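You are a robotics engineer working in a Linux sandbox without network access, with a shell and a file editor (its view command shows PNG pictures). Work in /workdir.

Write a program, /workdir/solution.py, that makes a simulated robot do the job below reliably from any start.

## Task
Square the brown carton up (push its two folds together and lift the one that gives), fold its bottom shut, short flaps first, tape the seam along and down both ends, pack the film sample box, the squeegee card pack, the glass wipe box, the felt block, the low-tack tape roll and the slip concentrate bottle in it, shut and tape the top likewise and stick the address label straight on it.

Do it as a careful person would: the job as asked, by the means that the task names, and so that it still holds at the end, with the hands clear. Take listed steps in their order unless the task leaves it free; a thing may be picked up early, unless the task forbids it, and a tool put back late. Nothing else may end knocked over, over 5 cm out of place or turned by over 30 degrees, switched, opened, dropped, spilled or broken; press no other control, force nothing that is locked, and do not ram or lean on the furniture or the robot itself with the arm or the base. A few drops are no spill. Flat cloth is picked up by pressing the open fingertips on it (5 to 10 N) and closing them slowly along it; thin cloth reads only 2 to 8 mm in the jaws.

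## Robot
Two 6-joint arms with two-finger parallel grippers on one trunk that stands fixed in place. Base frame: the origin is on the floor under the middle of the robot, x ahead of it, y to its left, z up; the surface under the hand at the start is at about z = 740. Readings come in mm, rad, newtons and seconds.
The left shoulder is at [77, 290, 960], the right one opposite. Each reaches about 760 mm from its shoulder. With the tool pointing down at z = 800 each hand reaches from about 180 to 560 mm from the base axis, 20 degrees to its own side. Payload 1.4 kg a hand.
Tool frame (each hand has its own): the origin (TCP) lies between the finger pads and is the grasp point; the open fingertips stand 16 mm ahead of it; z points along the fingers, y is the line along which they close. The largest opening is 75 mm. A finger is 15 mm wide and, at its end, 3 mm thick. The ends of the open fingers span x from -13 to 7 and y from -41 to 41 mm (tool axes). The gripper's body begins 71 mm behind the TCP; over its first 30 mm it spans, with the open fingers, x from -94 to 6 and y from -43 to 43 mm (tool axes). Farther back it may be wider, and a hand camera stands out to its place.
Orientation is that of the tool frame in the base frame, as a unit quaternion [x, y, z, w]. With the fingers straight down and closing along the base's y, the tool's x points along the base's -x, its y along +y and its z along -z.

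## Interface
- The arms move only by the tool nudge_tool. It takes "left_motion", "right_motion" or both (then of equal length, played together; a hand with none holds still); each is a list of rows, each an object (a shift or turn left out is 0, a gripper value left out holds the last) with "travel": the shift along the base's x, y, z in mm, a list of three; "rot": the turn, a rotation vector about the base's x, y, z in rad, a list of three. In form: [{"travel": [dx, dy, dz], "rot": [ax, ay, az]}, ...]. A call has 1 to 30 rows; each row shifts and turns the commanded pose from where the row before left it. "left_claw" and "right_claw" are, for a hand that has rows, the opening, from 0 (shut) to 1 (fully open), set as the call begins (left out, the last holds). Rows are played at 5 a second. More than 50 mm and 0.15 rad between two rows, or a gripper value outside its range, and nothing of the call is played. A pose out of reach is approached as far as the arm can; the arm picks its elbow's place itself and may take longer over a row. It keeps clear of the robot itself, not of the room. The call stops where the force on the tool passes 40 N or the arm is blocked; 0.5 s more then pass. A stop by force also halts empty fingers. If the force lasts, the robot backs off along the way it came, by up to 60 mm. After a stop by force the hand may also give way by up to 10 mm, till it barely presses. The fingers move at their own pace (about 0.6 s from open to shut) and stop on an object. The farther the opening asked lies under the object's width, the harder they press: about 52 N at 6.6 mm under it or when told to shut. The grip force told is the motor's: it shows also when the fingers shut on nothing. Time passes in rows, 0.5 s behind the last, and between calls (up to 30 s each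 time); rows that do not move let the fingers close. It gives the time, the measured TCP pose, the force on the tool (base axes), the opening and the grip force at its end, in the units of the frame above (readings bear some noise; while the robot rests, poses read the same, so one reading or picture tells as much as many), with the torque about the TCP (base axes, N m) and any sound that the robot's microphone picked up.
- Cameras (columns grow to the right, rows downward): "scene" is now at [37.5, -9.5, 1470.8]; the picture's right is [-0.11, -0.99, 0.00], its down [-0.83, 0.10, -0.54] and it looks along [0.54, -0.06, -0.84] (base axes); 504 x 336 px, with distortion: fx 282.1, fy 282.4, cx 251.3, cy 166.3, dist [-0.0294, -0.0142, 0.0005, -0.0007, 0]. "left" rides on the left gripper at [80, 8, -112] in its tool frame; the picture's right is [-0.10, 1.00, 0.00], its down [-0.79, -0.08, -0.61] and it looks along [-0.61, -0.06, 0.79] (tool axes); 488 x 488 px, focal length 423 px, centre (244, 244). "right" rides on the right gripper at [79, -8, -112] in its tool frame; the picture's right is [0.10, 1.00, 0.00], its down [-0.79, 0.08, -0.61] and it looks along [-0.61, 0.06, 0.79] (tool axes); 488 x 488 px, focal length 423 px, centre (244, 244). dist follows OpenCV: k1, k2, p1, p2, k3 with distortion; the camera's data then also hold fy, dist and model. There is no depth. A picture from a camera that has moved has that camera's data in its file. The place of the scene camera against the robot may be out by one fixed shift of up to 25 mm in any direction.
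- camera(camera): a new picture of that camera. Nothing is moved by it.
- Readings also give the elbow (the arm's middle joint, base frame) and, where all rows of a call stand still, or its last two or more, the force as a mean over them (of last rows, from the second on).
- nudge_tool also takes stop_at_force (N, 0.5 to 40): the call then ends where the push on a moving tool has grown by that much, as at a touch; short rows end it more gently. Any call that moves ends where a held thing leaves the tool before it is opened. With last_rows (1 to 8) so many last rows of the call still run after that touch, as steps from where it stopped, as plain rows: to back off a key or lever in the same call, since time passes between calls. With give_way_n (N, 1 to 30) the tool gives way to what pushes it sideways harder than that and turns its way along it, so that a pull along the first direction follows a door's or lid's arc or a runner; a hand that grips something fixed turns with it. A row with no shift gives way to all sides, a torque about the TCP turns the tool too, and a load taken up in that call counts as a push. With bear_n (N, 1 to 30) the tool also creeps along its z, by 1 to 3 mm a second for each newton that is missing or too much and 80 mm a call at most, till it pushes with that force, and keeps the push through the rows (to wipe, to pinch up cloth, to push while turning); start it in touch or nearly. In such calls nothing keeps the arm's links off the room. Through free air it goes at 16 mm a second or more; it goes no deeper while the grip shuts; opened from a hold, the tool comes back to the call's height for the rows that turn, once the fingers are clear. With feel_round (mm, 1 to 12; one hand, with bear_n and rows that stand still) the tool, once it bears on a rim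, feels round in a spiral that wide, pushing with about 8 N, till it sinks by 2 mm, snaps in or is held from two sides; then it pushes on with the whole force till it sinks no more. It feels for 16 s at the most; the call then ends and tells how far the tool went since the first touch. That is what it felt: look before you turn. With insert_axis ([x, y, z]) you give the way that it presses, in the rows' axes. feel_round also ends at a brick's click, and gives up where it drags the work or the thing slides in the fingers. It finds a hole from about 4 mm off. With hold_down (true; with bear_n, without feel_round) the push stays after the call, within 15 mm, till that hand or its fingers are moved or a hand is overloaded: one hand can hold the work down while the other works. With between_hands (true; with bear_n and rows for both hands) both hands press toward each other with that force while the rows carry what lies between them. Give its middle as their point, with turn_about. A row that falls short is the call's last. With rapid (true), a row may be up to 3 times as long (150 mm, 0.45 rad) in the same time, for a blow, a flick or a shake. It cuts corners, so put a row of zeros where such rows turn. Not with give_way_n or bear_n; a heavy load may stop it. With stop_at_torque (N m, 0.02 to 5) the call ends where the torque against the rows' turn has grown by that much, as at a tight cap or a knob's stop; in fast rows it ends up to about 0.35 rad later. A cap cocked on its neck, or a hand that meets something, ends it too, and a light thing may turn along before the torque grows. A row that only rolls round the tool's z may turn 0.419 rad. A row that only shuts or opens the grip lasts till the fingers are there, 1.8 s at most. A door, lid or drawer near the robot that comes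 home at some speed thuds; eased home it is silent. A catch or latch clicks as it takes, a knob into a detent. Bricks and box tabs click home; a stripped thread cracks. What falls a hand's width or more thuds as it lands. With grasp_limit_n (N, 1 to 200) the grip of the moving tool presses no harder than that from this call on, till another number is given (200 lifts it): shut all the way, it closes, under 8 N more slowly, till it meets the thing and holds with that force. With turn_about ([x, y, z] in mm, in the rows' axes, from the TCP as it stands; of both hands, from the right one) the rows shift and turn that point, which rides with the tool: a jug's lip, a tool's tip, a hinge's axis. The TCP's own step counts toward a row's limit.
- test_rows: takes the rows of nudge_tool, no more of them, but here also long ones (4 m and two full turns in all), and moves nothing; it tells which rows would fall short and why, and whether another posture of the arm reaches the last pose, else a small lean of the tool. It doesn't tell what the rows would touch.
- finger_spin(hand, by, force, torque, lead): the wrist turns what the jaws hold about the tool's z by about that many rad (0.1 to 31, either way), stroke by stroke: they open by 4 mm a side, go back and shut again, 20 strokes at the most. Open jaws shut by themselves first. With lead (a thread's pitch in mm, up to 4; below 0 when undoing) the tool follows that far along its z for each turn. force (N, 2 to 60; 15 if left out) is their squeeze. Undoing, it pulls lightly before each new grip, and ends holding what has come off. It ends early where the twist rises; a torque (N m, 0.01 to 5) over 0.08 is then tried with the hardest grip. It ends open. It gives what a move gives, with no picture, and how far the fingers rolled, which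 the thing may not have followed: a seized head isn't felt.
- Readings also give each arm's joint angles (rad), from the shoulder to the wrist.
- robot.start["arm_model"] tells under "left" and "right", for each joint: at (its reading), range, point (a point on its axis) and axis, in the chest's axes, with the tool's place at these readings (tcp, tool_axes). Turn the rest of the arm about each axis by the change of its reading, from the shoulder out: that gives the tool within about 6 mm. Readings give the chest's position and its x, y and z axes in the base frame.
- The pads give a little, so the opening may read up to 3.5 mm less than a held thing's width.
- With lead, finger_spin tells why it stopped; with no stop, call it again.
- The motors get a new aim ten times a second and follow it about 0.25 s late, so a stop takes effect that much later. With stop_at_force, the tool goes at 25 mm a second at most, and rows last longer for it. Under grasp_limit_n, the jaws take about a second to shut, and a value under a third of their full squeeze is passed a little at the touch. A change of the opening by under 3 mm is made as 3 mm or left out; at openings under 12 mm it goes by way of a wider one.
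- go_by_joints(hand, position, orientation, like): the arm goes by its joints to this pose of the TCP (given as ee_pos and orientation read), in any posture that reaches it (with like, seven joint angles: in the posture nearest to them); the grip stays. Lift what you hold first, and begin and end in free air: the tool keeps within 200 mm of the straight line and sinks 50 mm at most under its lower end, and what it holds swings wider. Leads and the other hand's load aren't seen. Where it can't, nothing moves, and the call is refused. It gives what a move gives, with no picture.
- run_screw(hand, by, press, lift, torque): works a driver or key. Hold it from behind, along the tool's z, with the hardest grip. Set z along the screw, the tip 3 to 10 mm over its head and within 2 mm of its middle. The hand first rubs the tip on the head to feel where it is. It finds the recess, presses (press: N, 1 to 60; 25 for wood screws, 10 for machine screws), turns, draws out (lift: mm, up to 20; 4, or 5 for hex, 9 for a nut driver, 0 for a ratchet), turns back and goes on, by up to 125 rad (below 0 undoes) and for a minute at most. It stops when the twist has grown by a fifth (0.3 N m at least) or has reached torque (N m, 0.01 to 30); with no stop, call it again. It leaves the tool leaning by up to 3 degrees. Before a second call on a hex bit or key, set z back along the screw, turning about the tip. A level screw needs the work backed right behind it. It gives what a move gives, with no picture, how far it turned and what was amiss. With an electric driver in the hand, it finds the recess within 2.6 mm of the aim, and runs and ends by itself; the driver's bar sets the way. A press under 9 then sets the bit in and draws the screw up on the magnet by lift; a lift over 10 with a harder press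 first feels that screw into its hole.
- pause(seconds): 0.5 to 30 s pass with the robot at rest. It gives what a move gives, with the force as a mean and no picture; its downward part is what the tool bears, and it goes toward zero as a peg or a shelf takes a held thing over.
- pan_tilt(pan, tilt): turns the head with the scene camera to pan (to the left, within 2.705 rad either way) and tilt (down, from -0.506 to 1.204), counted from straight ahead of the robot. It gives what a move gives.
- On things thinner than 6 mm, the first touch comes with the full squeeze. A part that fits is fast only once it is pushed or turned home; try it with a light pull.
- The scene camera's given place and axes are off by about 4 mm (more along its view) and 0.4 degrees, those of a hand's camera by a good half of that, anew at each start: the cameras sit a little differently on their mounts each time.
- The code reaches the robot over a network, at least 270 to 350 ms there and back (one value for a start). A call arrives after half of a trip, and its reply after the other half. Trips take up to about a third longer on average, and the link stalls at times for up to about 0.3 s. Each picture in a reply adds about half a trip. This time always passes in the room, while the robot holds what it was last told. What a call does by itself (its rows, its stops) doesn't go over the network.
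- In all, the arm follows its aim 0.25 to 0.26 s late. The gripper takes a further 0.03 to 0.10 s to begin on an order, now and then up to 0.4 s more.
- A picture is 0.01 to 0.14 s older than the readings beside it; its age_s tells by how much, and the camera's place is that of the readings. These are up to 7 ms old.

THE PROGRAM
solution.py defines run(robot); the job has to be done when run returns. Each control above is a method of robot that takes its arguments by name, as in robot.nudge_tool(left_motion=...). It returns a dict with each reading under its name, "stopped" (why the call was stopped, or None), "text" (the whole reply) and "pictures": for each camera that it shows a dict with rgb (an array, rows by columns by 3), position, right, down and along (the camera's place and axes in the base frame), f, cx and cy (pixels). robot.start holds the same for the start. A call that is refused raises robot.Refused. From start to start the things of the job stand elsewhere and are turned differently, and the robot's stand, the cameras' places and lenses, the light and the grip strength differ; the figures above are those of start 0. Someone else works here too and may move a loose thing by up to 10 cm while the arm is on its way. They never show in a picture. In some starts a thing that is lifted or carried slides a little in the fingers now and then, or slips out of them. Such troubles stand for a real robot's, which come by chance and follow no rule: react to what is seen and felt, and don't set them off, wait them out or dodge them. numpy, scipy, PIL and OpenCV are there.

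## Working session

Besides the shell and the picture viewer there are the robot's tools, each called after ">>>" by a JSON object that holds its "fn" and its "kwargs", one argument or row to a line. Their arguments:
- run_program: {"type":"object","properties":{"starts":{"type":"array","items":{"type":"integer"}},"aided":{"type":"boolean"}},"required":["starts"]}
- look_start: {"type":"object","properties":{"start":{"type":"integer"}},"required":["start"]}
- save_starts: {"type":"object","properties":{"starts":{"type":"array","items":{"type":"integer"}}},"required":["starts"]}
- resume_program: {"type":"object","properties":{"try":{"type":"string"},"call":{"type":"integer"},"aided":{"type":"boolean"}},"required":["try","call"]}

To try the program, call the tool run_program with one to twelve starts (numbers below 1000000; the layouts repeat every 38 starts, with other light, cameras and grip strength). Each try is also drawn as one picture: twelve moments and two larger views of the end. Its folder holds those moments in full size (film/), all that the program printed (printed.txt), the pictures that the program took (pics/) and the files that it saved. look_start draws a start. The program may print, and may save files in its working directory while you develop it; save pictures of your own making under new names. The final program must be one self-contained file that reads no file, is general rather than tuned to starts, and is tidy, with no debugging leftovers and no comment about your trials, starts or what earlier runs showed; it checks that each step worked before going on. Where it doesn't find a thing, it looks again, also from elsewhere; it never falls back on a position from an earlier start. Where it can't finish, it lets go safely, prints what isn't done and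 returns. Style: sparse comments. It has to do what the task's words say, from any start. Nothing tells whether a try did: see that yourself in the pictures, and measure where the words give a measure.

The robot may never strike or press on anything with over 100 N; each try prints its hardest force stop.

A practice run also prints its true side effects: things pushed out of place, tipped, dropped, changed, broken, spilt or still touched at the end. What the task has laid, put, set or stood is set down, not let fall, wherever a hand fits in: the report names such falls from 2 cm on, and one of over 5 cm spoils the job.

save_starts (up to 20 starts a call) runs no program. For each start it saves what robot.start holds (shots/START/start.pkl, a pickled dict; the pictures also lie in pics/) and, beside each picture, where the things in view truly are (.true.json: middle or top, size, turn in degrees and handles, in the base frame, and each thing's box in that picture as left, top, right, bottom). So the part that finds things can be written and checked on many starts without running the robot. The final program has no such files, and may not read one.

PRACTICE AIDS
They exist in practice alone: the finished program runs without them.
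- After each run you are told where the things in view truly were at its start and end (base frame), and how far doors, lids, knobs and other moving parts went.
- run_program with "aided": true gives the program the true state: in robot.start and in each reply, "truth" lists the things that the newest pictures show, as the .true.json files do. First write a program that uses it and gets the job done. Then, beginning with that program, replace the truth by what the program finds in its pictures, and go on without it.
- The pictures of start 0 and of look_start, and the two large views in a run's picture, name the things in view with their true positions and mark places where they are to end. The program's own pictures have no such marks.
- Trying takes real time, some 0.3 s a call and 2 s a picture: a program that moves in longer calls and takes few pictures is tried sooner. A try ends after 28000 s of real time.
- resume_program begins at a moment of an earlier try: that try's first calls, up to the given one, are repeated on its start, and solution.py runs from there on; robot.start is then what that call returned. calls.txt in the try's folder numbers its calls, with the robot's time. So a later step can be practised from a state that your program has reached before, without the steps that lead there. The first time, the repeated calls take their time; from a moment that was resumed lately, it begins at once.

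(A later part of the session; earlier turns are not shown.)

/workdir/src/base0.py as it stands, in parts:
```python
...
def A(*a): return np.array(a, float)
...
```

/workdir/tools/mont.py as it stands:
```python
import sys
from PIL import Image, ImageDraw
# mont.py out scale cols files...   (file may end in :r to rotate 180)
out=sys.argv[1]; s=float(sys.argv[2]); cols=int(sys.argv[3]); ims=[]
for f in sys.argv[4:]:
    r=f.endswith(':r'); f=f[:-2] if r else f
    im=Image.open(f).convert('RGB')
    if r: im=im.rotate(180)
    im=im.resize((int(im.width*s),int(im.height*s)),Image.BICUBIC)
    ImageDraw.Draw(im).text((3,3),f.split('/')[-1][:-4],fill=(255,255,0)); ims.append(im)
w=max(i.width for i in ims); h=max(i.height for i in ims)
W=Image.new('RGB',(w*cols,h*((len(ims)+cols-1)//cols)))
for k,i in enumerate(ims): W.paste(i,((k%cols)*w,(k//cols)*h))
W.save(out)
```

View /workdir/v/a.png

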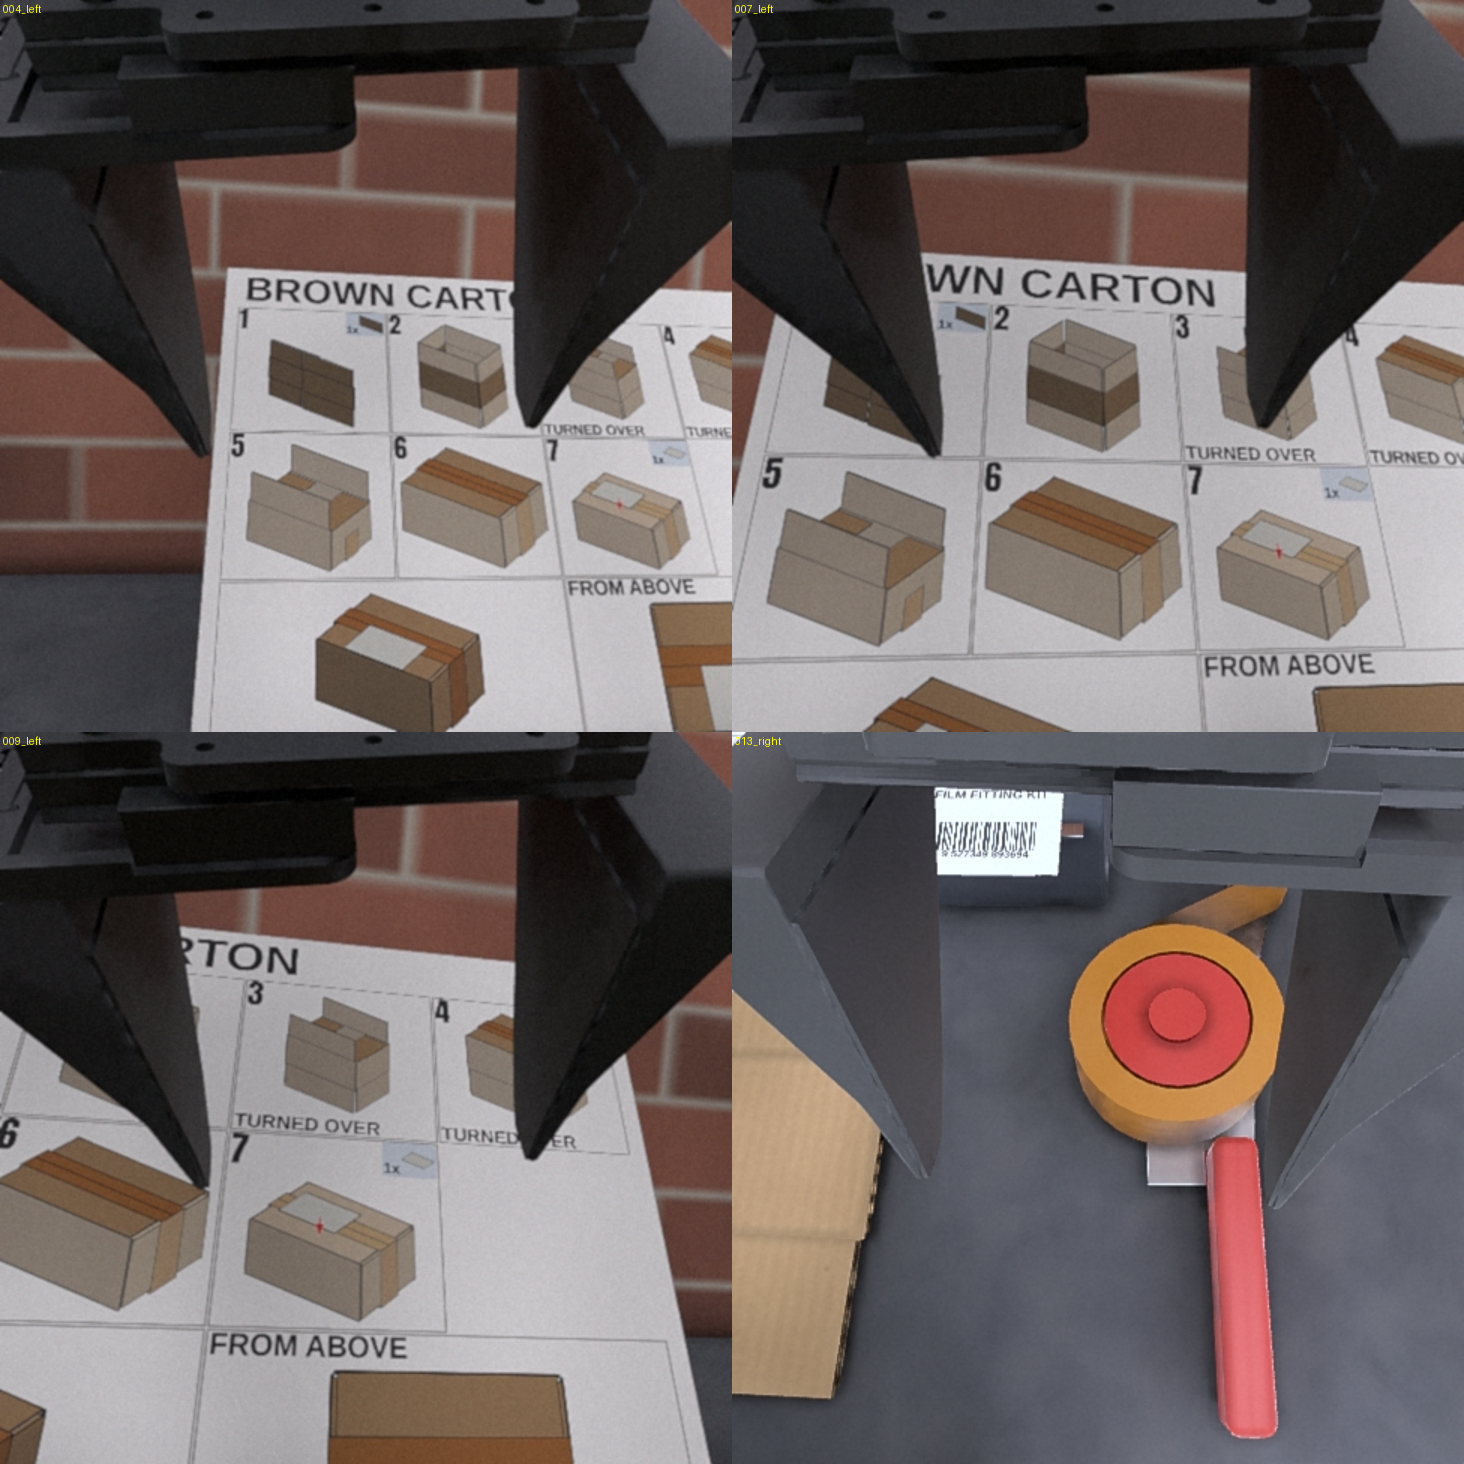

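View /workdir/v/b.png

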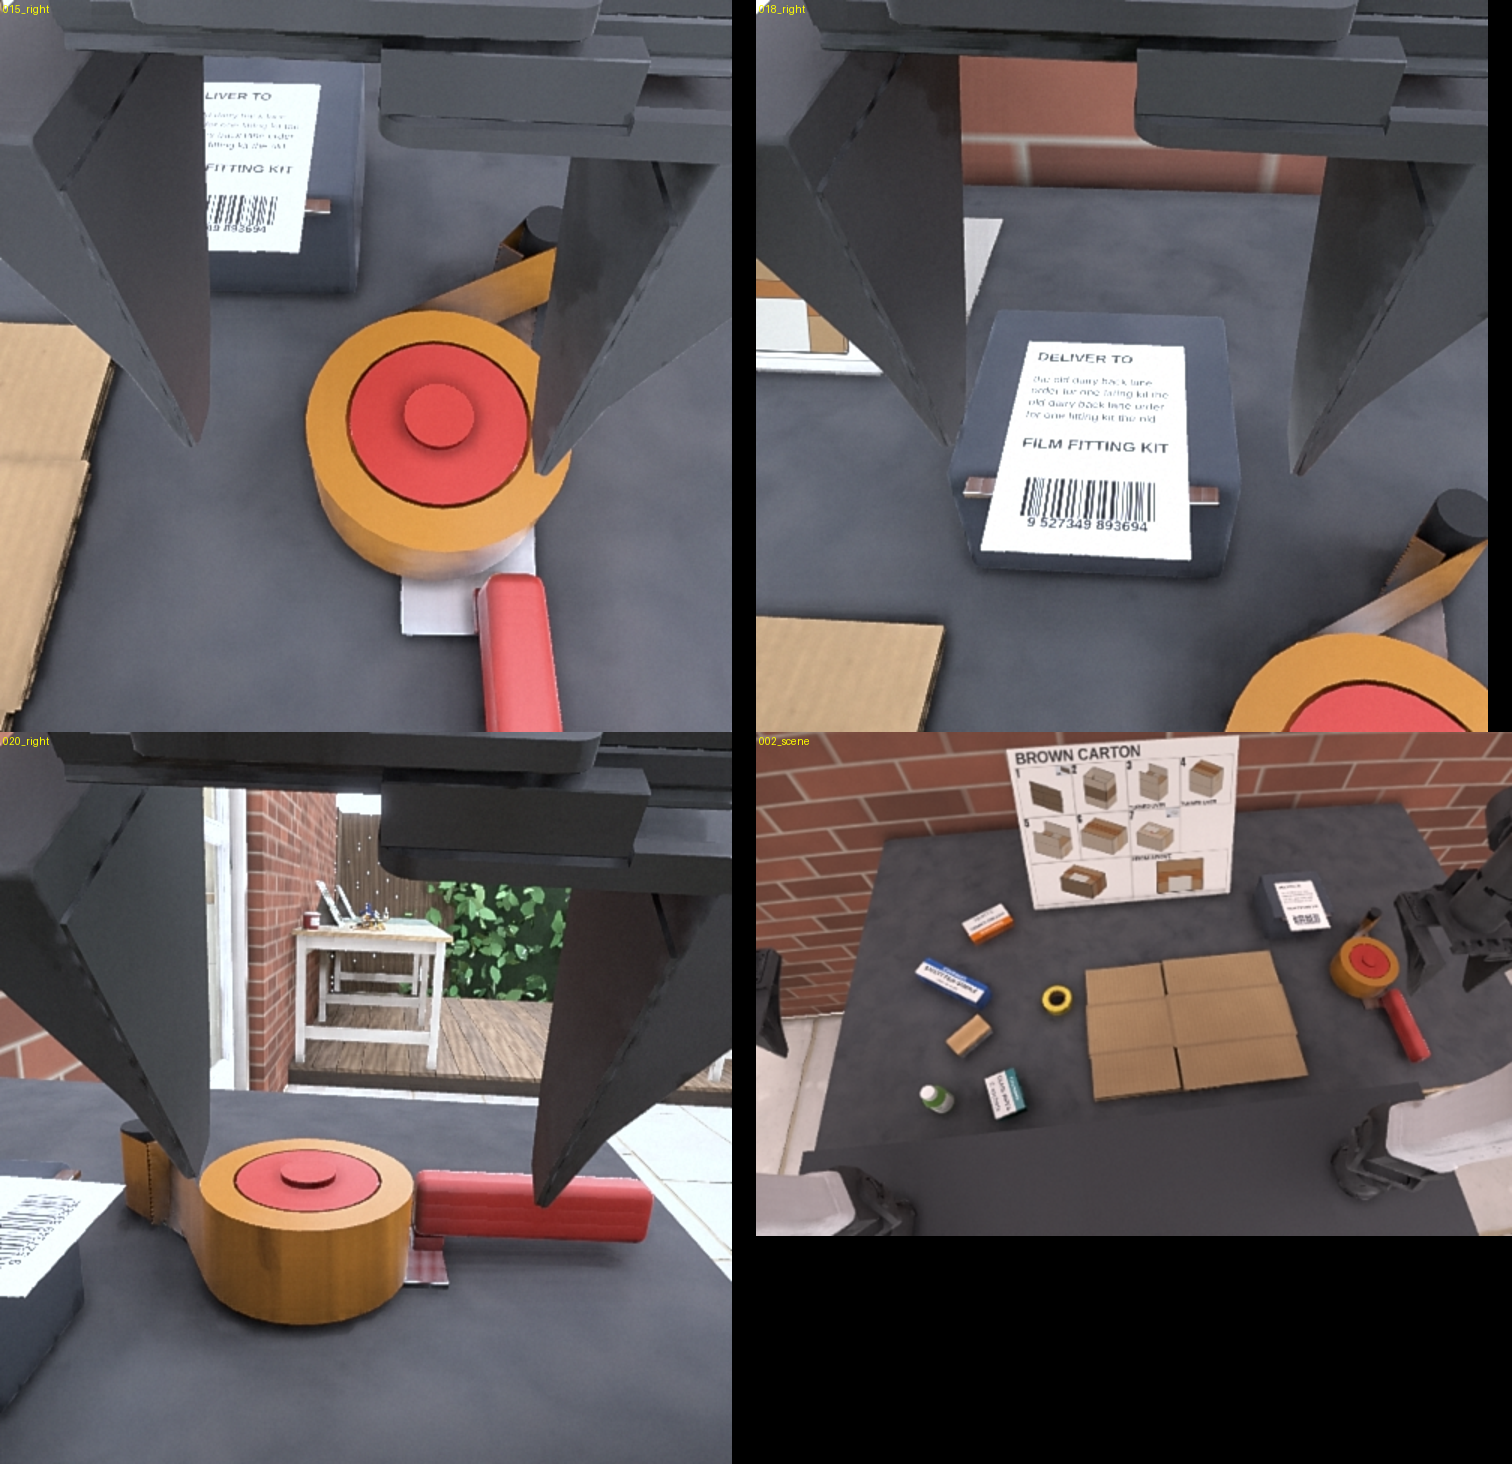

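```bash
cd /workdir; cat > src/geom.py <<'E'
import math
import numpy as np
import cv2
from scipy import ndimage, optimize
from scipy.spatial.transform import Rotation

SIDES = ('left', 'right')
SIGN = {'left': 1.0, 'right': -1.0}
TABLE = 740.0
EX, EY, EZ = np.eye(3)
rad, deg = math.radians, math.degrees


def vec(*a):
    return np.array(a, float)


def norm(v):
    return float(np.linalg.norm(v))


def unit(v):
    return np.asarray(v, float) / norm(v)


def wrap(a, period=2 * math.pi):
    return (a + period / 2) % period - period / 2


def rot(axis, angle):
    return Rotation.from_rotvec(unit(axis) * angle).as_matrix()


def rotvec(R):
    return Rotation.from_matrix(R[:3, :3]).as_rotvec()


def pose(p=(0, 0, 0), R=np.eye(3)):
    T = np.eye(4)
    T[:3, :3], T[:3, 3] = R, p
    return T


def inv(T):
    return pose(-T[:3, :3].T @ T[:3, 3], T[:3, :3].T)


def apply(T, p):
    return np.asarray(p, float) @ T[:3, :3].T + T[:3, 3]


def shifted(T, d):
    return pose(T[:3, 3] + d, T[:3, :3])


def turned(T, axis, angle, about=None):
    about = T[:3, 3] if about is None else about
    R = rot(axis, angle)
    return pose(about + R @ (T[:3, 3] - about), R @ T[:3, :3])


def blend(A, B, t):
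    w = rotvec(B[:3, :3] @ A[:3, :3].T)
    return pose(A[:3, 3] + t * (B[:3, 3] - A[:3, 3]), Rotation.from_rotvec(w * t).as_matrix() @ A[:3, :3])


def facing(z, x):
    """Tool axes with the fingers along z and the camera side towards x."""
    z = unit(z)
    x = unit(np.asarray(x, float) - z * np.dot(x, z))
    return np.column_stack([x, np.cross(z, x), z])


# ---------------------------------------------------------------- arm kinematics

UPPER, FORE, FORE_BEND, WRIST, TOOL = 264.0, 252.2, 0.2402, 73.9, vec(44.0, 0.0, 166.4)
LOW = vec(-2.583, -1.535, 0.035, -1.535, 0.035, -2.059)
HIGH = vec(3.019, 2.059, 3.054, 1.535, 3.106, 2.059)


def arm_points(side, q):
    """Shoulder, elbow, the two wrist points and the tool pose for six joint angles."""
    s = SIGN[side]
    r = vec(math.cos(q[0]), -s * math.sin(q[0]), 0)
    t = np.cross(EZ, r)

    def along(a):
        return r * math.sin(a) + EZ * math.cos(a)
    shoulder = vec(60, s * 300, 960) + 20 * r
    elbow = shoulder + UPPER * along(q[1])
    wrist = elbow + FORE * along(q[1] + q[2] - FORE_BEND)
    a = q[1] + q[2] + q[3]
    palm = wrist + WRIST * along(a)
    yaw_axis = along(a - math.pi / 2)
    R = rot(yaw_axis, s * (q[4] - math.pi / 2)) @ np.column_stack([-yaw_axis, t, along(a)]) @ rot(EZ, -s * q[5])
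    return shoulder, elbow, wrist, palm, pose(palm + R @ TOOL, R)


def solve_arm(side, T):
    """Joint angles for a tool pose and their least distance from a limit (negative: out of reach)."""
    s = SIGN[side]
    R = T[:3, :3]
    w = T[:3, 3] - R @ TOOL - vec(60, s * 300, 960)
    q0 = math.atan2(-s * w[1], w[0])
    r = vec(math.cos(q0), -s * math.sin(q0), 0)
    t = vec(-r[1], r[0], 0)
    z = R[:, 2]
    a = math.atan2(-(z @ r), -z[2]) + math.pi
    a = a - 2 * math.pi if a > 1.6 * math.pi else a
    q4 = math.pi / 2 + s * math.asin(np.clip(-(z @ t), -1, 1)) * YAW_SIGN
    u, v = w @ r - 20 - WRIST * math.sin(a), w[2] - WRIST * math.cos(a)
    c = (u * u + v * v - UPPER ** 2 - FORE ** 2) / (2 * UPPER * FORE)
    bend = math.acos(np.clip(c, -1, 1))
    q1 = math.atan2(u, v) - math.atan2(FORE * math.sin(bend), UPPER + FORE * math.cos(bend))
    q2 = bend + FORE_BEND
    x0 = r * math.cos(a) - EZ * math.sin(a)
    q5 = -s * math.atan2(-(R[:, 1] @ x0), R[:, 0] @ x0)
    q = vec(q0, q1, q2, a - q1 - q2, q4, q5)
    margin = min((q - LOW).min(), (HIGH - q).min(), bend - 0.15 if c < 1 else 0.85 - c)
    return q, float(margin)
YAW_SIGN=1
E
python3 - <<'E'
import sys; sys.path.insert(0,'/workdir/src')
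from geom import *
import pickle
np.set_printoptions(precision=3,suppress=True)
for s in (0,3,15):
  st=pickle.load(open(f'/workdir/shots/{s}/start.pkl','rb'))
  for h in SIDES:
    q=np.delete(st[h+'_joint angles'],2)
    T=pose(st[h+'_ee_pos'],Rotation.from_quat(st[h+'_orientation']).as_matrix())
    F=arm_points(h,q)
    print(h,F[4][:3,3]-T[:3,3],rotvec(F[4]@inv(T)),F[1]-st[h+'_elbow'],solve_arm(h,T)[0]-q)
# tilted
for h,p,R,q in [('left',vec(475.6,84,958.4),facing([0.7,-0.1,-0.7],np.cross([0,1,0],[0.7,-0.1,-0.7])),[0.543, 0.274, 1.742, 0.393, 1.848, 0.387]),('right',vec(369.9,-308.9,886.2),rot(EX,rad(-10.5))@facing([0,-0.4,-0.9],np.cross([1,0,0],[0,-0.4,-0.9])),[0.157, 0.258, 1.932, 1.059, 2.164, 1.765])]:
    F=arm_points(h,q); T=pose(p,R)
    print(h,F[4][:3,3]-T[:3,3],rotvec(F[4]@inv(T)),solve_arm(h,T)[0]-q)
E
```

```text
left [-0.276 -0.311 -0.451] [0.    0.002 0.   ] [ 0.611 -0.26   0.022] [-0.001 -0.002 -0.    -0.    -0.001 -0.001]
right [-0.195 -0.295 -0.015] [ 0.001  0.001 -0.002] [-0.234  0.161  0.246] [ 0.001  0.001 -0.001 -0.    -0.016 -0.001]
left [ 0.174 -0.162  0.083] [-0.     0.     0.001] [0.42  0.446 0.118] [-0.001 -0.     0.001 -0.    -0.02  -0.002]
right [-0.195 -0.1   -0.328] [-0.002 -0.    -0.001] [ 0.436 -0.221  0.22 ] [-0.001 -0.    -0.001 -0.     0.015 -0.002]
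left [ 0.169 -0.155 -0.212] [0.001 0.001 0.   ] [-0.417 -0.06  -0.271] [-0.001 -0.002  0.001 -0.    -0.014 -0.001]
right [ 0.232  0.093 -0.015] [ 0.001 -0.    -0.001] [ 0.26  -0.148 -0.236] [ 0.001  0.    -0.     0.001 -0.011 -0.   ]
left [-0.012 -0.28  -0.145] [ 0.008  0.015 -0.005] [ 0.001 -0.011  0.023 -0.028 -0.559  0.004]
right [0.102 0.038 0.193] [-0.    -0.002 -0.004] [-0.     0.     0.001 -0.001 -1.186 -0.005]
```

```bash
cd /workdir; python3 - <<'E'
s=open('src/geom.py').read()
s=s.replace("q4 = math.pi / 2 + s * math.asin(np.clip(-(z @ t), -1, 1)) * YAW_SIGN","q4 = math.pi / 2 + s * math.asin(np.clip(z @ t, -1, 1))").replace("YAW_SIGN=1\n","")
open('src/geom.py','w').write(s)
import sys; sys.path.insert(0,'/workdir/src')
from geom import *
rng=np.random.default_rng(0); bad=0
for i in range(2000):
    h=SIDES[i%2]; q=LOW+(HIGH-LOW)*rng.random(6); q[0]*=0.4; q[1]=abs(q[1])*0.6; q[2]=max(q[2]*0.8,0.45)
    F=arm_points(h,q); q2,m=solve_arm(h,F[4])
    if abs(q2-q).max()>1e-5: bad+=1; last=(q,q2,F[3])
print(bad,last)
E
cat > src/bot.py <<'E'


# ---------------------------------------------------------------- motion

class Trouble(Exception):
    pass


class Bot:
    """The robot with its commanded poses kept track of."""

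    def __init__(self, robot):
        self.robot = robot
        self.last = robot.start
        self.aim = {h: self.read(h) for h in SIDES}

    def read(self, h):
        return pose(self.last[h + '_ee_pos'], Rotation.from_quat(self.last[h + '_orientation']).as_matrix())

    def force(self, h):
        return vec(*self.last[h + '_contact_force'])

    def width(self, h):
        return self.last[h + '_width']

    def move(self, left=None, right=None, speed=200.0, spin=0.65, claw=None, rest=0, **options):
        """Play lists of poses, both hands in step; returns why it stopped early, or None."""
        paths = {h: [p] if isinstance(p, np.ndarray) else list(p) for h, p in zip(SIDES, (left, right)) if p is not None}
        for h in claw or {}:
            paths.setdefault(h, [self.aim[h]])
        count = max(len(p) for p in paths.values())
        tracks = {h: [self.aim[h]] for h in paths}
        for k in range(count):
            ends = {h: (tracks[h][-1], p[min(k, len(p) - 1)]) for h, p in paths.items()}
            n = max(max(norm(b[:3, 3] - a[:3, 3]) / speed, norm(rotvec(b @ inv(a))) / spin) for a, b in ends.values())
            n = max(1, math.ceil(5 * n - 1e-6))
            for h, (a, b) in ends.items():
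                tracks[h] += [blend(a, b, (i + 1) / n) for i in range(n)]
        for t in tracks.values():
            t += [t[-1]] * rest
        for h, t in tracks.items(): #DEV
            m = min(solve_arm(h, T)[1] for T in t) #DEV
            if m < 0.02: print('  !! margin', h, round(m, 2), min((solve_arm(h, T) for T in t), key=lambda a: a[1])[0].round(2)) #DEV
        rows = len(next(iter(tracks.values()))) - 1
        chunk = math.ceil(rows / math.ceil(rows / 30))
        for i in range(0, rows, chunk):
            call = dict(options)
            for h, t in tracks.items():
                part = t[i:i + chunk + 1]
                call[h + '_motion'] = [{'travel': (b[:3, 3] - a[:3, 3]).tolist(), 'rot': rotvec(b @ inv(a)).tolist()}
                                       for a, b in zip(part, part[1:])]
                if claw and h in claw:
                    call[h + '_claw'] = float(np.clip(claw[h] / 75.0, 0, 1))
                self.aim[h] = part[-1]
            self.last = self.robot.nudge_tool(**call)
            self.log(tracks) #DEV
            if self.last['stopped']:
                for h in tracks:
                    self.aim[h] = self.read(h)
                return self.last['stopped']
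        return None
E
cat > src/dev.py <<'E'


import time, json, sys, pickle
np.set_printoptions(precision=1, suppress=True, linewidth=200)
T0 = time.time()
def _log(self, hands):
    L = self.last
    for h in hands:
        T = self.read(h); a = self.aim[h]
        print('  [%5.1f] %s p%s e%s r%s F%s M%s w%.1f g%.0f' % (L['time_s'], h[0], T[:3, 3].round(0), (T[:3, 3] - a[:3, 3]).round(1), np.degrees(rotvec(T @ inv(a))).round(0), self.force(h), L[h + '_ft_torque'], L[h + '_width'], L[h + '_grasp_force']))
    extra = [l for l in L['text'].split('\n') if not any(l.startswith(k) for k in ('time_s', 'left_', 'right_', 'chest', 'head pan', 'left joints', 'right joints'))]
    if L['stopped'] or extra: print('   >>', L['stopped'], '|', ' / '.join(extra)[:400])
Bot.log = _log
def things(r):
    t = r.get('truth') or []
    t = t['things'] if isinstance(t, dict) else t
    return {x['name']: x for x in t}
def snap(b, cam='scene', note='', show='carton'):
    r = b.robot.camera(camera=cam)
    T = things(r); o = []
    for n, x in T.items():
        if any(k in n for k in show.split(',')) and 'inside' not in n:
            n = n.replace('brown carton ', '').replace(' flap', '').replace('bottom', 'B').replace('top', 'T')
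            if 'now' in x: o.append('%s %d' % (n, x['now']) + (' c%s' % [int(a) for a in x['centre']] if 'wall' in n else ''))
            else: o.append('%s %s y%d t%d' % (n, [int(a) for a in x['centre']], x['yaw'], x['tilt']))
    print('SNAP', cam, note, 'wall %.0f' % (time.time() - T0), '; '.join(o))
    return r
E
cat > tools/mk.sh <<'E'
#!/bin/bash
# mk.sh exp.py : dev build
cd /workdir; cat $(cat src/ORDER) src/dev.py "$@" > solution.py; python3 -m py_compile solution.py
E
chmod +x tools/mk.sh; echo "src/geom.py src/bot.py" > src/ORDER; mkdir -p exp
cat > exp/e1.py <<'E'
def run(robot):
    b=Bot(robot)
    D=facing(-EZ,-EX)
    # poster + gun
    b.move(left=pose((520,-20,850),facing([0.5,-0.2,-0.85],[-1,0.3,0])),right=pose((330,-480,950),D))
    snap(b,'left')
    b.move(left=pose((445,10,850),D),right=pose((470,-560,900),D))
    snap(b,'right',show='gun')
    b.move(right=pose((445,-395,850),D),claw={'left':0,'right':0})
    snap(b,'left'); snap(b,'right')
    RL=facing([0,-0.4,-0.9],-EX); RR=facing([0,0.5,-0.87],-EX)
    b.move(left=pose((445,15,790),RL),right=pose((445,-400,790),RR))
    for h in SIDES:
        b.move(**{h:shifted(b.aim[h],(0,0,-60))},speed=25,stop_at_force=6)
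        print(b.last['text'])
    for k in range(3):
        b.move(left=shifted(b.aim['left'],(0,0,-4)),right=shifted(b.aim['right'],(0,0,-4)),rest=3)
    b.move(left=shifted(b.aim['left'],(0,0,12)),right=shifted(b.aim['right'],(0,0,12)),rest=3)
    snap(b,'left'); snap(b,'right')
    b.move(left=shifted(b.aim['left'],(0,-12,0)),right=shifted(b.aim['right'],(0,15,0)),speed=50)
    for k in range(6):
        b.move(left=shifted(b.aim['left'],(0,-3,0)),right=shifted(b.aim['right'],(0,4,0)),speed=50,rest=3)
        if k%2: snap(b)
    snap(b,'left'); snap(b,'right')
E
tools/mk.sh exp/e1.py
```

```text
Traceback (most recent call last):
  File "<stdin>", line 11, in <module>
NameError: name 'last' is not defined. Did you mean: 'list'?
```

>>> {"fn": "run_program", "kwargs": {
  "starts": [0],
  "aided": true
}}

```text
start 0: the program ran to its end; ended at 36 s after 28 calls; force stops 0; side effects: kit carton back is still touched; picture: runs/005_start0/film.png
truly, at the start (base frame, mm): brown carton middle [445.0, -115.0, 742.0], turned -90.0 degrees; film sample box middle [670.0, 211.0, 758.0], turned -158.0 degrees; brown carton inside top [400.0, -115.0, 818.0], turned -90.0 degrees; squeegee card pack middle [492.0, 97.0, 749.0], turned -65.0 degrees; glass wipe box middle [366.0, 216.0, 754.0], turned -145.0 degrees; felt block middle [645.0, -32.0, 752.0], turned -114.0 degrees; low-tack tape roll middle [477.0, 298.0, 749.0], turned -98.0 degrees; slip concentrate bottle middle [394.0, 91.0, 775.0], turned 23.0 degrees; address label middle [630.0, -435.0, 815.0], turned -90.0 degrees; brown carton front bottom flap middle [356.0, -115.0, 742.0], turned to 0.0 degrees (shut 90.0, open 0.0); brown carton left bottom flap middle [360.0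, -80.0, 748.0], turned to 0.0 degrees (shut 90.0, open 0.0); brown carton back bottom flap middle [356.0, -265.0, 751.0], turned to 0.0 degrees (shut 90.0, open 0.0); brown carton left wall middle [445.0, -80.0, 748.0], turned to 2.0 degrees (shut 90.0, open 0.0); brown carton back wall middle [445.0, -265.0, 751.0], turned to 178.0 degrees (shut 90.0, open 0.0); brown carton left top flap middle [530.0, -80.0, 748.0], turned to 0.0 degrees (shut 90.0, open 0.0); brown carton front top flap middle [534.0, -115.0, 742.0], turned to 0.0 degrees (shut 90.0, open 0.0)
truly, at the end (base frame, mm): brown carton middle [451.0, -86.0, 746.0], turned -92.0 degrees; film sample box middle [670.0, 211.0, 758.0], turned -158.0 degrees; brown carton inside top [406.0, -87.0, 822.0], turned -92.0 degrees; squeegee card pack middle [492.0, 97.0, 749.0], turned -65.0 degrees; glass wipe box middle [366.0, 216.0, 754.0], turned -145.0 degrees; felt block middle [645.0, -32.0, 752.0], turned -114.0 degrees; slip concentrate bottle middle [394.0, 91.0, 775.0], turned 23.0 degrees; address label middle [630.0, -435.0, 815.0], turned -90.0 degrees; brown carton left wall middle [452.0, -51.0, 753.0], turned to 2.0 degrees (shut 90.0, open 0.0); brown carton left bottom flap middle [367.0, -48.0, 753.0], turned to 0.0 degrees (shut 90.0, open 0.0); brown carton right wall middle [446.0, -271.0, 742.0], turned to 2.0 degrees (shut 90.0, open 0.0); brown carton right bottom flap middle [361.0, -268.0, 742.0], turned to 0.0 degrees (shut 90.0, open 0.0); brown carton left top flap middle [537.0, -53.0, 753.0], turned to 0.0 degrees (shut 90.0, open 0.0); brown carton front bottom flap middle [362.0, -83.0, 746.0], turned to -0.0 degrees (shut 90.0, open 0.0); brown carton back wall middle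 [447.0, -236.0, 749.0], turned to 178.0 degrees (shut 90.0, open 0.0); brown carton front top flap middle [540.0, -88.0, 746.0], turned to -0.0 degrees (shut 90.0, open 0.0)
truly, parts that move: brown carton front bottom flap turns from 90 (shut) to 0 (open) degrees: 0 at the start, 0 to 0 on the way, -0 at the end; brown carton left bottom flap turns from 90 (shut) to 0 (open) degrees: 0 at the start, 0 to 0 on the way, 0 at the end; brown carton back bottom flap turns from 90 (shut) to 0 (open) degrees: 0 at the start, 0 to 0 on the way, 0 at the end; brown carton left wall turns from 90 (shut) to 0 (open) degrees: 2 at the start, 2 to 2 on the way, 2 at the end; brown carton back wall turns from 90 (shut) to 0 (open) degrees: 178 at the start, 178 to 178 on the way, 178 at the end; brown carton left top flap turns from 90 (shut) to 0 (open) degrees: 0 at the start, 0 to 0 on the way, 0 at the end; brown carton front top flap turns from 90 (shut) to 0 (open) degrees: 0 at the start, 0 to 0 on the way, -0 at the end; brown carton back top flap turns from 90 (shut) to 0 (open) degrees: 0 at the start, 0 to 0 on the way, 0 at the end
.06, -0.05, -0.06] w0.0 g38
  [ 23.7] r p[ 422. -376.  763.] e[ 0.7 -5.9  0.1] r[-0. -0. -0.] F[ 6.4 -5.2 -0.6] M[-0.03, 0.01, 0.03] w0.0 g35
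  [ 25.4] l p[442.   1. 783.] e[0.3 1.1 4.2] r[-1. -1. -0.] F[-5.2  2.5  0.5] M[-0.05, -0.03, -0.05] w0.0 g38
  [ 25.4] r p[ 421. -372.  763.] e[ 0.2 -6.1 -0.2] r[-0.  0. -0.] F[ 3.5 -3.4 -0.7] M[0.03, 0.06, 0.02] w0.0 g35
  [ 27.0] l p[443.  -2. 782.] e[1.2 0.4 4. ] r[-1. -1. -0.] F[-5.4  3.7  1.2] M[-0.07, -0.01, -0.04] w0.0 g38
  [ 27.0] r p[ 421. -368.  763.] e[ 0.3 -6.   0.2] r[-0.  0. -0.] F[ 4.4 -3.8 -0.1] M[-0.03, 0.06, 0.05] w0.0 g35
SNAP scene  wall 15 brown carton [448, -101, 746] y-91 t2; left wall 2 c[448, -66, 753]; right wall 2 c[445, -286, 742]; left B 0; right B 0; left T 0; back wall 178 c[446, -251, 749]; front B 0
  [ 29.1] l p[443.  -5. 783.] e[1.4 0.6 4.3] r[-1. -0. -0.] F[-5.3  3.8 -0.4] M[-0.05, -0.05, -0.04] w0.0 g38
  [ 29.1] r p[ 421. -365.  763.] e[ 0.3 -6.7  0. ] r[-0. -0. -0.] F[ 4.3 -4.4  0.3] M[0.02, 0.04, 0.03] w0.0 g36
  [ 30.7] l p[443.  -8. 783.] e[1.8 0.6 4.6] r[-1. -0. -0.] F[-4.9  3.6  0.8] M[-0.02, -0.03, -0.05] w0.0 g38
  [ 30.7] r p[ 421. -361.  763.] e[ 0.  -6.7 -0.1] r[-1. -0. -0.] F[ 3.1 -3.9 -0.1] M[0.01, 0.03, 0.07] w0.0 g36
SNAP scene  wall 18 brown carton [450, -94, 746] y-91 t2; left wall 2 c[450, -59, 753]; right wall 2 c[446, -279, 742]; left B 0; right B 0; left T 0; back wall 178 c[446, -244, 749]; front B 0; front T 0
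  [ 32.9] l p[443. -11. 783.] e[1.4 0.5 4.3] r[-1. -0. -0.] F[-4.   2.8  0.7] M[-0.05, -0.05, -0.07] w0.0 g38
  [ 32.9] r p[ 421. -357.  763.] e[ 0.1 -7.   0. ] r[-1.  0. -0.] F[ 3.3 -2.9  0.4] M[-0.01, 0.04, 0.01] w0.0 g36
  [ 34.5] l p[443. -15. 782.] e[ 1.2 -0.2  4.1] r[-1. -0. -0.] F[-4.7  3.7 -0.4] M[-0.06, -0.03, -0.01] w0.0 g38
  [ 34.5] r p[ 421. -353.  763.] e[ 0.4 -6.3  0.1] r[-1.  0. -0.] F[ 3.7 -3.2 -0.3] M[-0.01, 0.05, 0.03] w0.0 g35
SNAP scene  wall 20 brown carton [451, -86, 746] y-92 t2; left wall 2 c[452, -51, 753]; left B 0; right wall 2 c[446, -271, 742]; right B 0; left T 0; front B 0; back wall 178 c[447, -236, 749]; front T 0
SNAP left  wall 21 brown carton [451, -86, 746] y-92 t2; left wall 2 c[452, -51, 753]; left B 0; right wall 2 c[446, -271, 742]; right B 0; left T 0; front B 0; back wall 178 c[447, -236, 749]; front T 0
SNAP right  wall 21 brown carton [451, -86, 746] y-92 t2; left wall 2 c[452, -51, 753]; left B 0; right wall 2 c[446, -271, 742]; right B 0; left T 0; front B 0; back wall 178 c[447, -236, 749]; front T 0
```

```bash
cd /workdir; grep -v -E "^(left|right|chest|head|time_s)" runs/005_start0/printed.txt | head -40 | cut -c1-330; ls runs/005_start0/pics/*.png;  P=runs/005_start0/pics; python3 tools/mont.py v/a.png 1 3 $(ls $P/*_left.png $P/*_right.png | tail -n +2 | grep -v 000_)
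```

```text
  [  2.5] l p[516. -17. 852.] e[-3.7  3.2  1.7] r[0. 1. 0.] F[-10.2   7.9  -0.1] M[-0.02, 0.11, 0.01] w75.1 g0
  [  2.5] r p[ 329. -479.  949.] e[-0.8  1.4 -1.3] r[-0. -0. -0.] F[-1.4  1.3 -1.2] M[-0.01, -0.01, -0.06] w75.1 g0
SNAP left  wall 1 brown carton [445, -115, 742] y-90 t0; left T 0; left wall 2 c[445, -80, 748]; front T 0; left B 0; front B 0; back T 0; back wall 178 c[445, -265, 751]
  !! margin left 0.01 [0.6 1.2 0.4 1.5 1.6 0.6]
  !! margin right -0.29 [-0.5  1.2  0.2  1.7  1.6 -0.5]
  [  5.0] l p[442.   9. 851.] e[-2.7 -1.2  1.1] r[ 0. -0. -1.] F[ 7.6 -6.  -0.4] M[0.07, 0.02, -0.02] w75.1 g0
  [  5.0] r p[ 448. -546.  908.] e[-22.4  14.3   7.5] r[-1. -1. -0.] F[-1.9  1.7 -2. ] M[-0.06, -0.1, -0.06] w75.1 g0
   >> None | right hand out of reach, approached as far as the arm can: row 5 (row 5: joint 4 at its end (1 is at the shoulder); short by 32.0 mm and 0.0 rad)
SNAP right  wall 3 red tape gun [469, -546, 769] y2 t0
  !! margin right -0.29 [-0.5  1.2  0.2  1.7  1.6 -0.5]
  !! margin left 0.01 [0.6 1.2 0.4 1.5 1.6 0.6]
  [  7.4] r p[ 416. -381.  854.] e[-29.1  14.1   3.5] r[0. 1. 0.] F[ 7.8 -1.2 -0.5] M[0.02, 0.04, 0.09] w0.0 g35
  [  7.4] l p[442.   9. 849.] e[-2.5 -0.9 -1.3] r[ 0.  0. -0.] F[ 2.4 -2.3  0.6] M[0.05, 0.04, 0.01] w0.0 g38
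SNAP left  wall 4 brown carton [445, -115, 742] y-90 t0; left wall 2 c[445, -80, 748]; right wall 2 c[445, -300, 744]; left B 0; left T 0; back wall 178 c[445, -265, 751]; back B 0; right T 0; front B 0
SNAP right  wall 4 brown carton [445, -115, 742] y-90 t0; left wall 2 c[445, -80, 748]; right wall 2 c[445, -300, 744]; right B 0; left B 0; left T 0; back wall 178 c[445, -265, 751]; back B 0; front B 0
  !! margin left 0.01 [0.6 1.2 0.4 1.5 1.6 0.6]
  [ 10.3] l p[433.  20. 777.] e[-12.3   4.8 -13. ] r[2. 2. 0.] F[-0.3 -1.5 -2.4] M[0.1, 0.01, 0.06] w0.0 g38
  [ 10.3] r p[ 418. -385.  799.] e[-27.3  15.    8.6] r[-1. -0. -0.] F[ 0.4  1.7 -0.8] M[-0.1, 0.03, -0.06] w0.0 g36
  [ 11.9] l p[441.  15. 778.] e[-3.6  0.3 48.4] r[1. 0. 0.] F[ 1.6 -1.7  0.5] M[-0.03, 0.01, 0.03] w0.0 g38
   >> stopped in row 4 (left hand): the force on the tool changed by as much as was asked; the commanded pose now lies on the row's line, as far along as the tool got | stopped in row 4 (left hand): the force on the tool changed by as much as was asked; the commanded pose now lies on the row's line, as far along as the tool got
stopped in row 4 (left hand): the force on the tool changed by as much as was asked; the commanded pose now lies on the row's line, as far along as the tool got
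  [ 14.9] r p[ 421. -385.  763.] e[-24.1  14.6  32.9] r[-1. -1. -0.] F[-0.3 -0.4 -0.4] M[0.02, 0.05, -0.04] w0.0 g36
   >> stopped in row 11 (right hand): the force on the tool changed by as much as was asked; the commanded pose now lies on the row's line, as far along as the tool got | stopped in row 11 (right hand): the force on the tool changed by as much as was asked; the commanded pose now lies on the row's line, as far along as the tool 
stopped in row 11 (right hand): the force on the tool changed by as much as was asked; the commanded pose now lies on the row's line, as far along as the tool got
  [ 16.6] l p[441.  15. 778.] e[ 0.  -0.4  3.8] r[0. 0. 0.] F[ 0.7 -0.6  0. ] M[0.04, 0.05, 0.01] w0.0 g38
  [ 16.6] r p[ 421. -386.  762.] e[ 0.2 -0.2  3.6] r[-0.  0.  0.] F[-0.2  0.6  0.7] M[-0.03, 0.06, 0.02] w0.0 g35
  [ 18.2] l p[443.  14. 778.] e[ 1.6 -1.5  7.5] r[-0. -1.  0.] F[ 0.3 -0.4  1.9] M[0.05, 0.06, 0.0] w0.0 g38
  [ 18.2] r p[ 421. -386.  762.] e[ 0.2 -0.2  7.1] r[-0.  0.  0.] F[-1.1  0.8  2.9] M[-0.03, -0.01, 0.04] w0.0 g35
  [ 19.8] l p[443.  14. 775.] e[ 1.3 -1.2  8.6] r[-0. -1.  0.] F[-0.4  0.6  2.2] M[0.04, 0.0, 0.03] w0.0 g38
  [ 19.8] r p[ 421. -386.  762.] e[ 0.4 -0.2 10.7] r[-0. -0. -0.] F[-3.4  1.5  3.9] M[-0.13, -0.03, 0.04] w0.0 g36
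  [ 21.5] l p[440.  15. 775.] e[-1.6  0.1 -3.1] r[ 0.  0. -0.] F[ 0.1 -0.5  0. ] M[0.01, -0.05, -0.01] w0.0 g38
  [ 21.5] r p[ 421. -386.  763.] e[ 0.  -0.1 -0.2] r[0. 0. 0.] F[-0.2 -0.6 -0.3] M[-0.03, -0.07, 0.0] w0.0 g35
SNAP left  wall 11 brown carton [445, -115, 746] y-90 t2; right wall 2 c[445, -300, 742]; left wall 2 c[445, -80, 753]; right B 0; back wall 178 c[445, -265, 749]; left B 0; left T 0; back B 0; front B 0
SNAP right  wall 12 brown carton [445, -115, 746] y-90 t2; right wall 2 c[445, -300, 742]; left wall 2 c[445, -80, 753]; right B 0; back wall 178 c[445, -265, 749]; left B 0; left T 0; back B 0; front B 0
  [ 23.7] l p[443.   4. 782.] e[1.3 1.  3.7] r[-1. -1. -0.] F[-6.7  3.3  0. ] M[-0.06, -0.05, -0.06] w0.0 g38
  [ 23.7] r p[ 422. -376.  763.] e[ 0.7 -5.9  0.1] r[-0. -0. -0.] F[ 6.4 -5.2 -0.6] M[-0.03, 0.01, 0.03] w0.0 g35
  [ 25.4] l p[442.   1. 783.] e[0.3 1.1 4.2] r[-1. -1. -0.] F[-5.2  2.5  0.5] M[-0.05, -0.03, -0.05] w0.0 g38
  [ 25.4] r p[ 421. -372.  763.] e[ 0.2 -6.1 -0.2] r[-0.  0. -0.] F[ 3.5 -3.4 -0.7] M[0.03, 0.06, 0.02] w0.0 g35
  [ 27.0] l p[443.  -2. 782.] e[1.2 0.4 4. ] r[-1. -1. -0.] F[-5.4  3.7  1.2] M[-0.07, -0.01, -0.04] w0.0 g38
  [ 27.0] r p[ 421. -368.  763.] e[ 0.3 -6.   0.2] r[-0.  0. -0.] F[ 4.4 -3.8 -0.1] M[-0.03, 0.06, 0.05] w0.0 g35
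runs/005_start0/pics/000_left.png
runs/005_start0/pics/000_right.png
runs/005_start0/pics/000_scene.png
runs/005_start0/pics/002_left.png
runs/005_start0/pics/005_right.png
runs/005_start0/pics/007_left.png
runs/005_start0/pics/008_right.png
runs/005_start0/pics/018_left.png
runs/005_start0/pics/020_right.png
runs/005_start0/pics/025_scene.png
runs/005_start0/pics/028_scene.png
runs/005_start0/pics/031_scene.png
runs/005_start0/pics/032_left.png
runs/005_start0/pics/033_right.png
```

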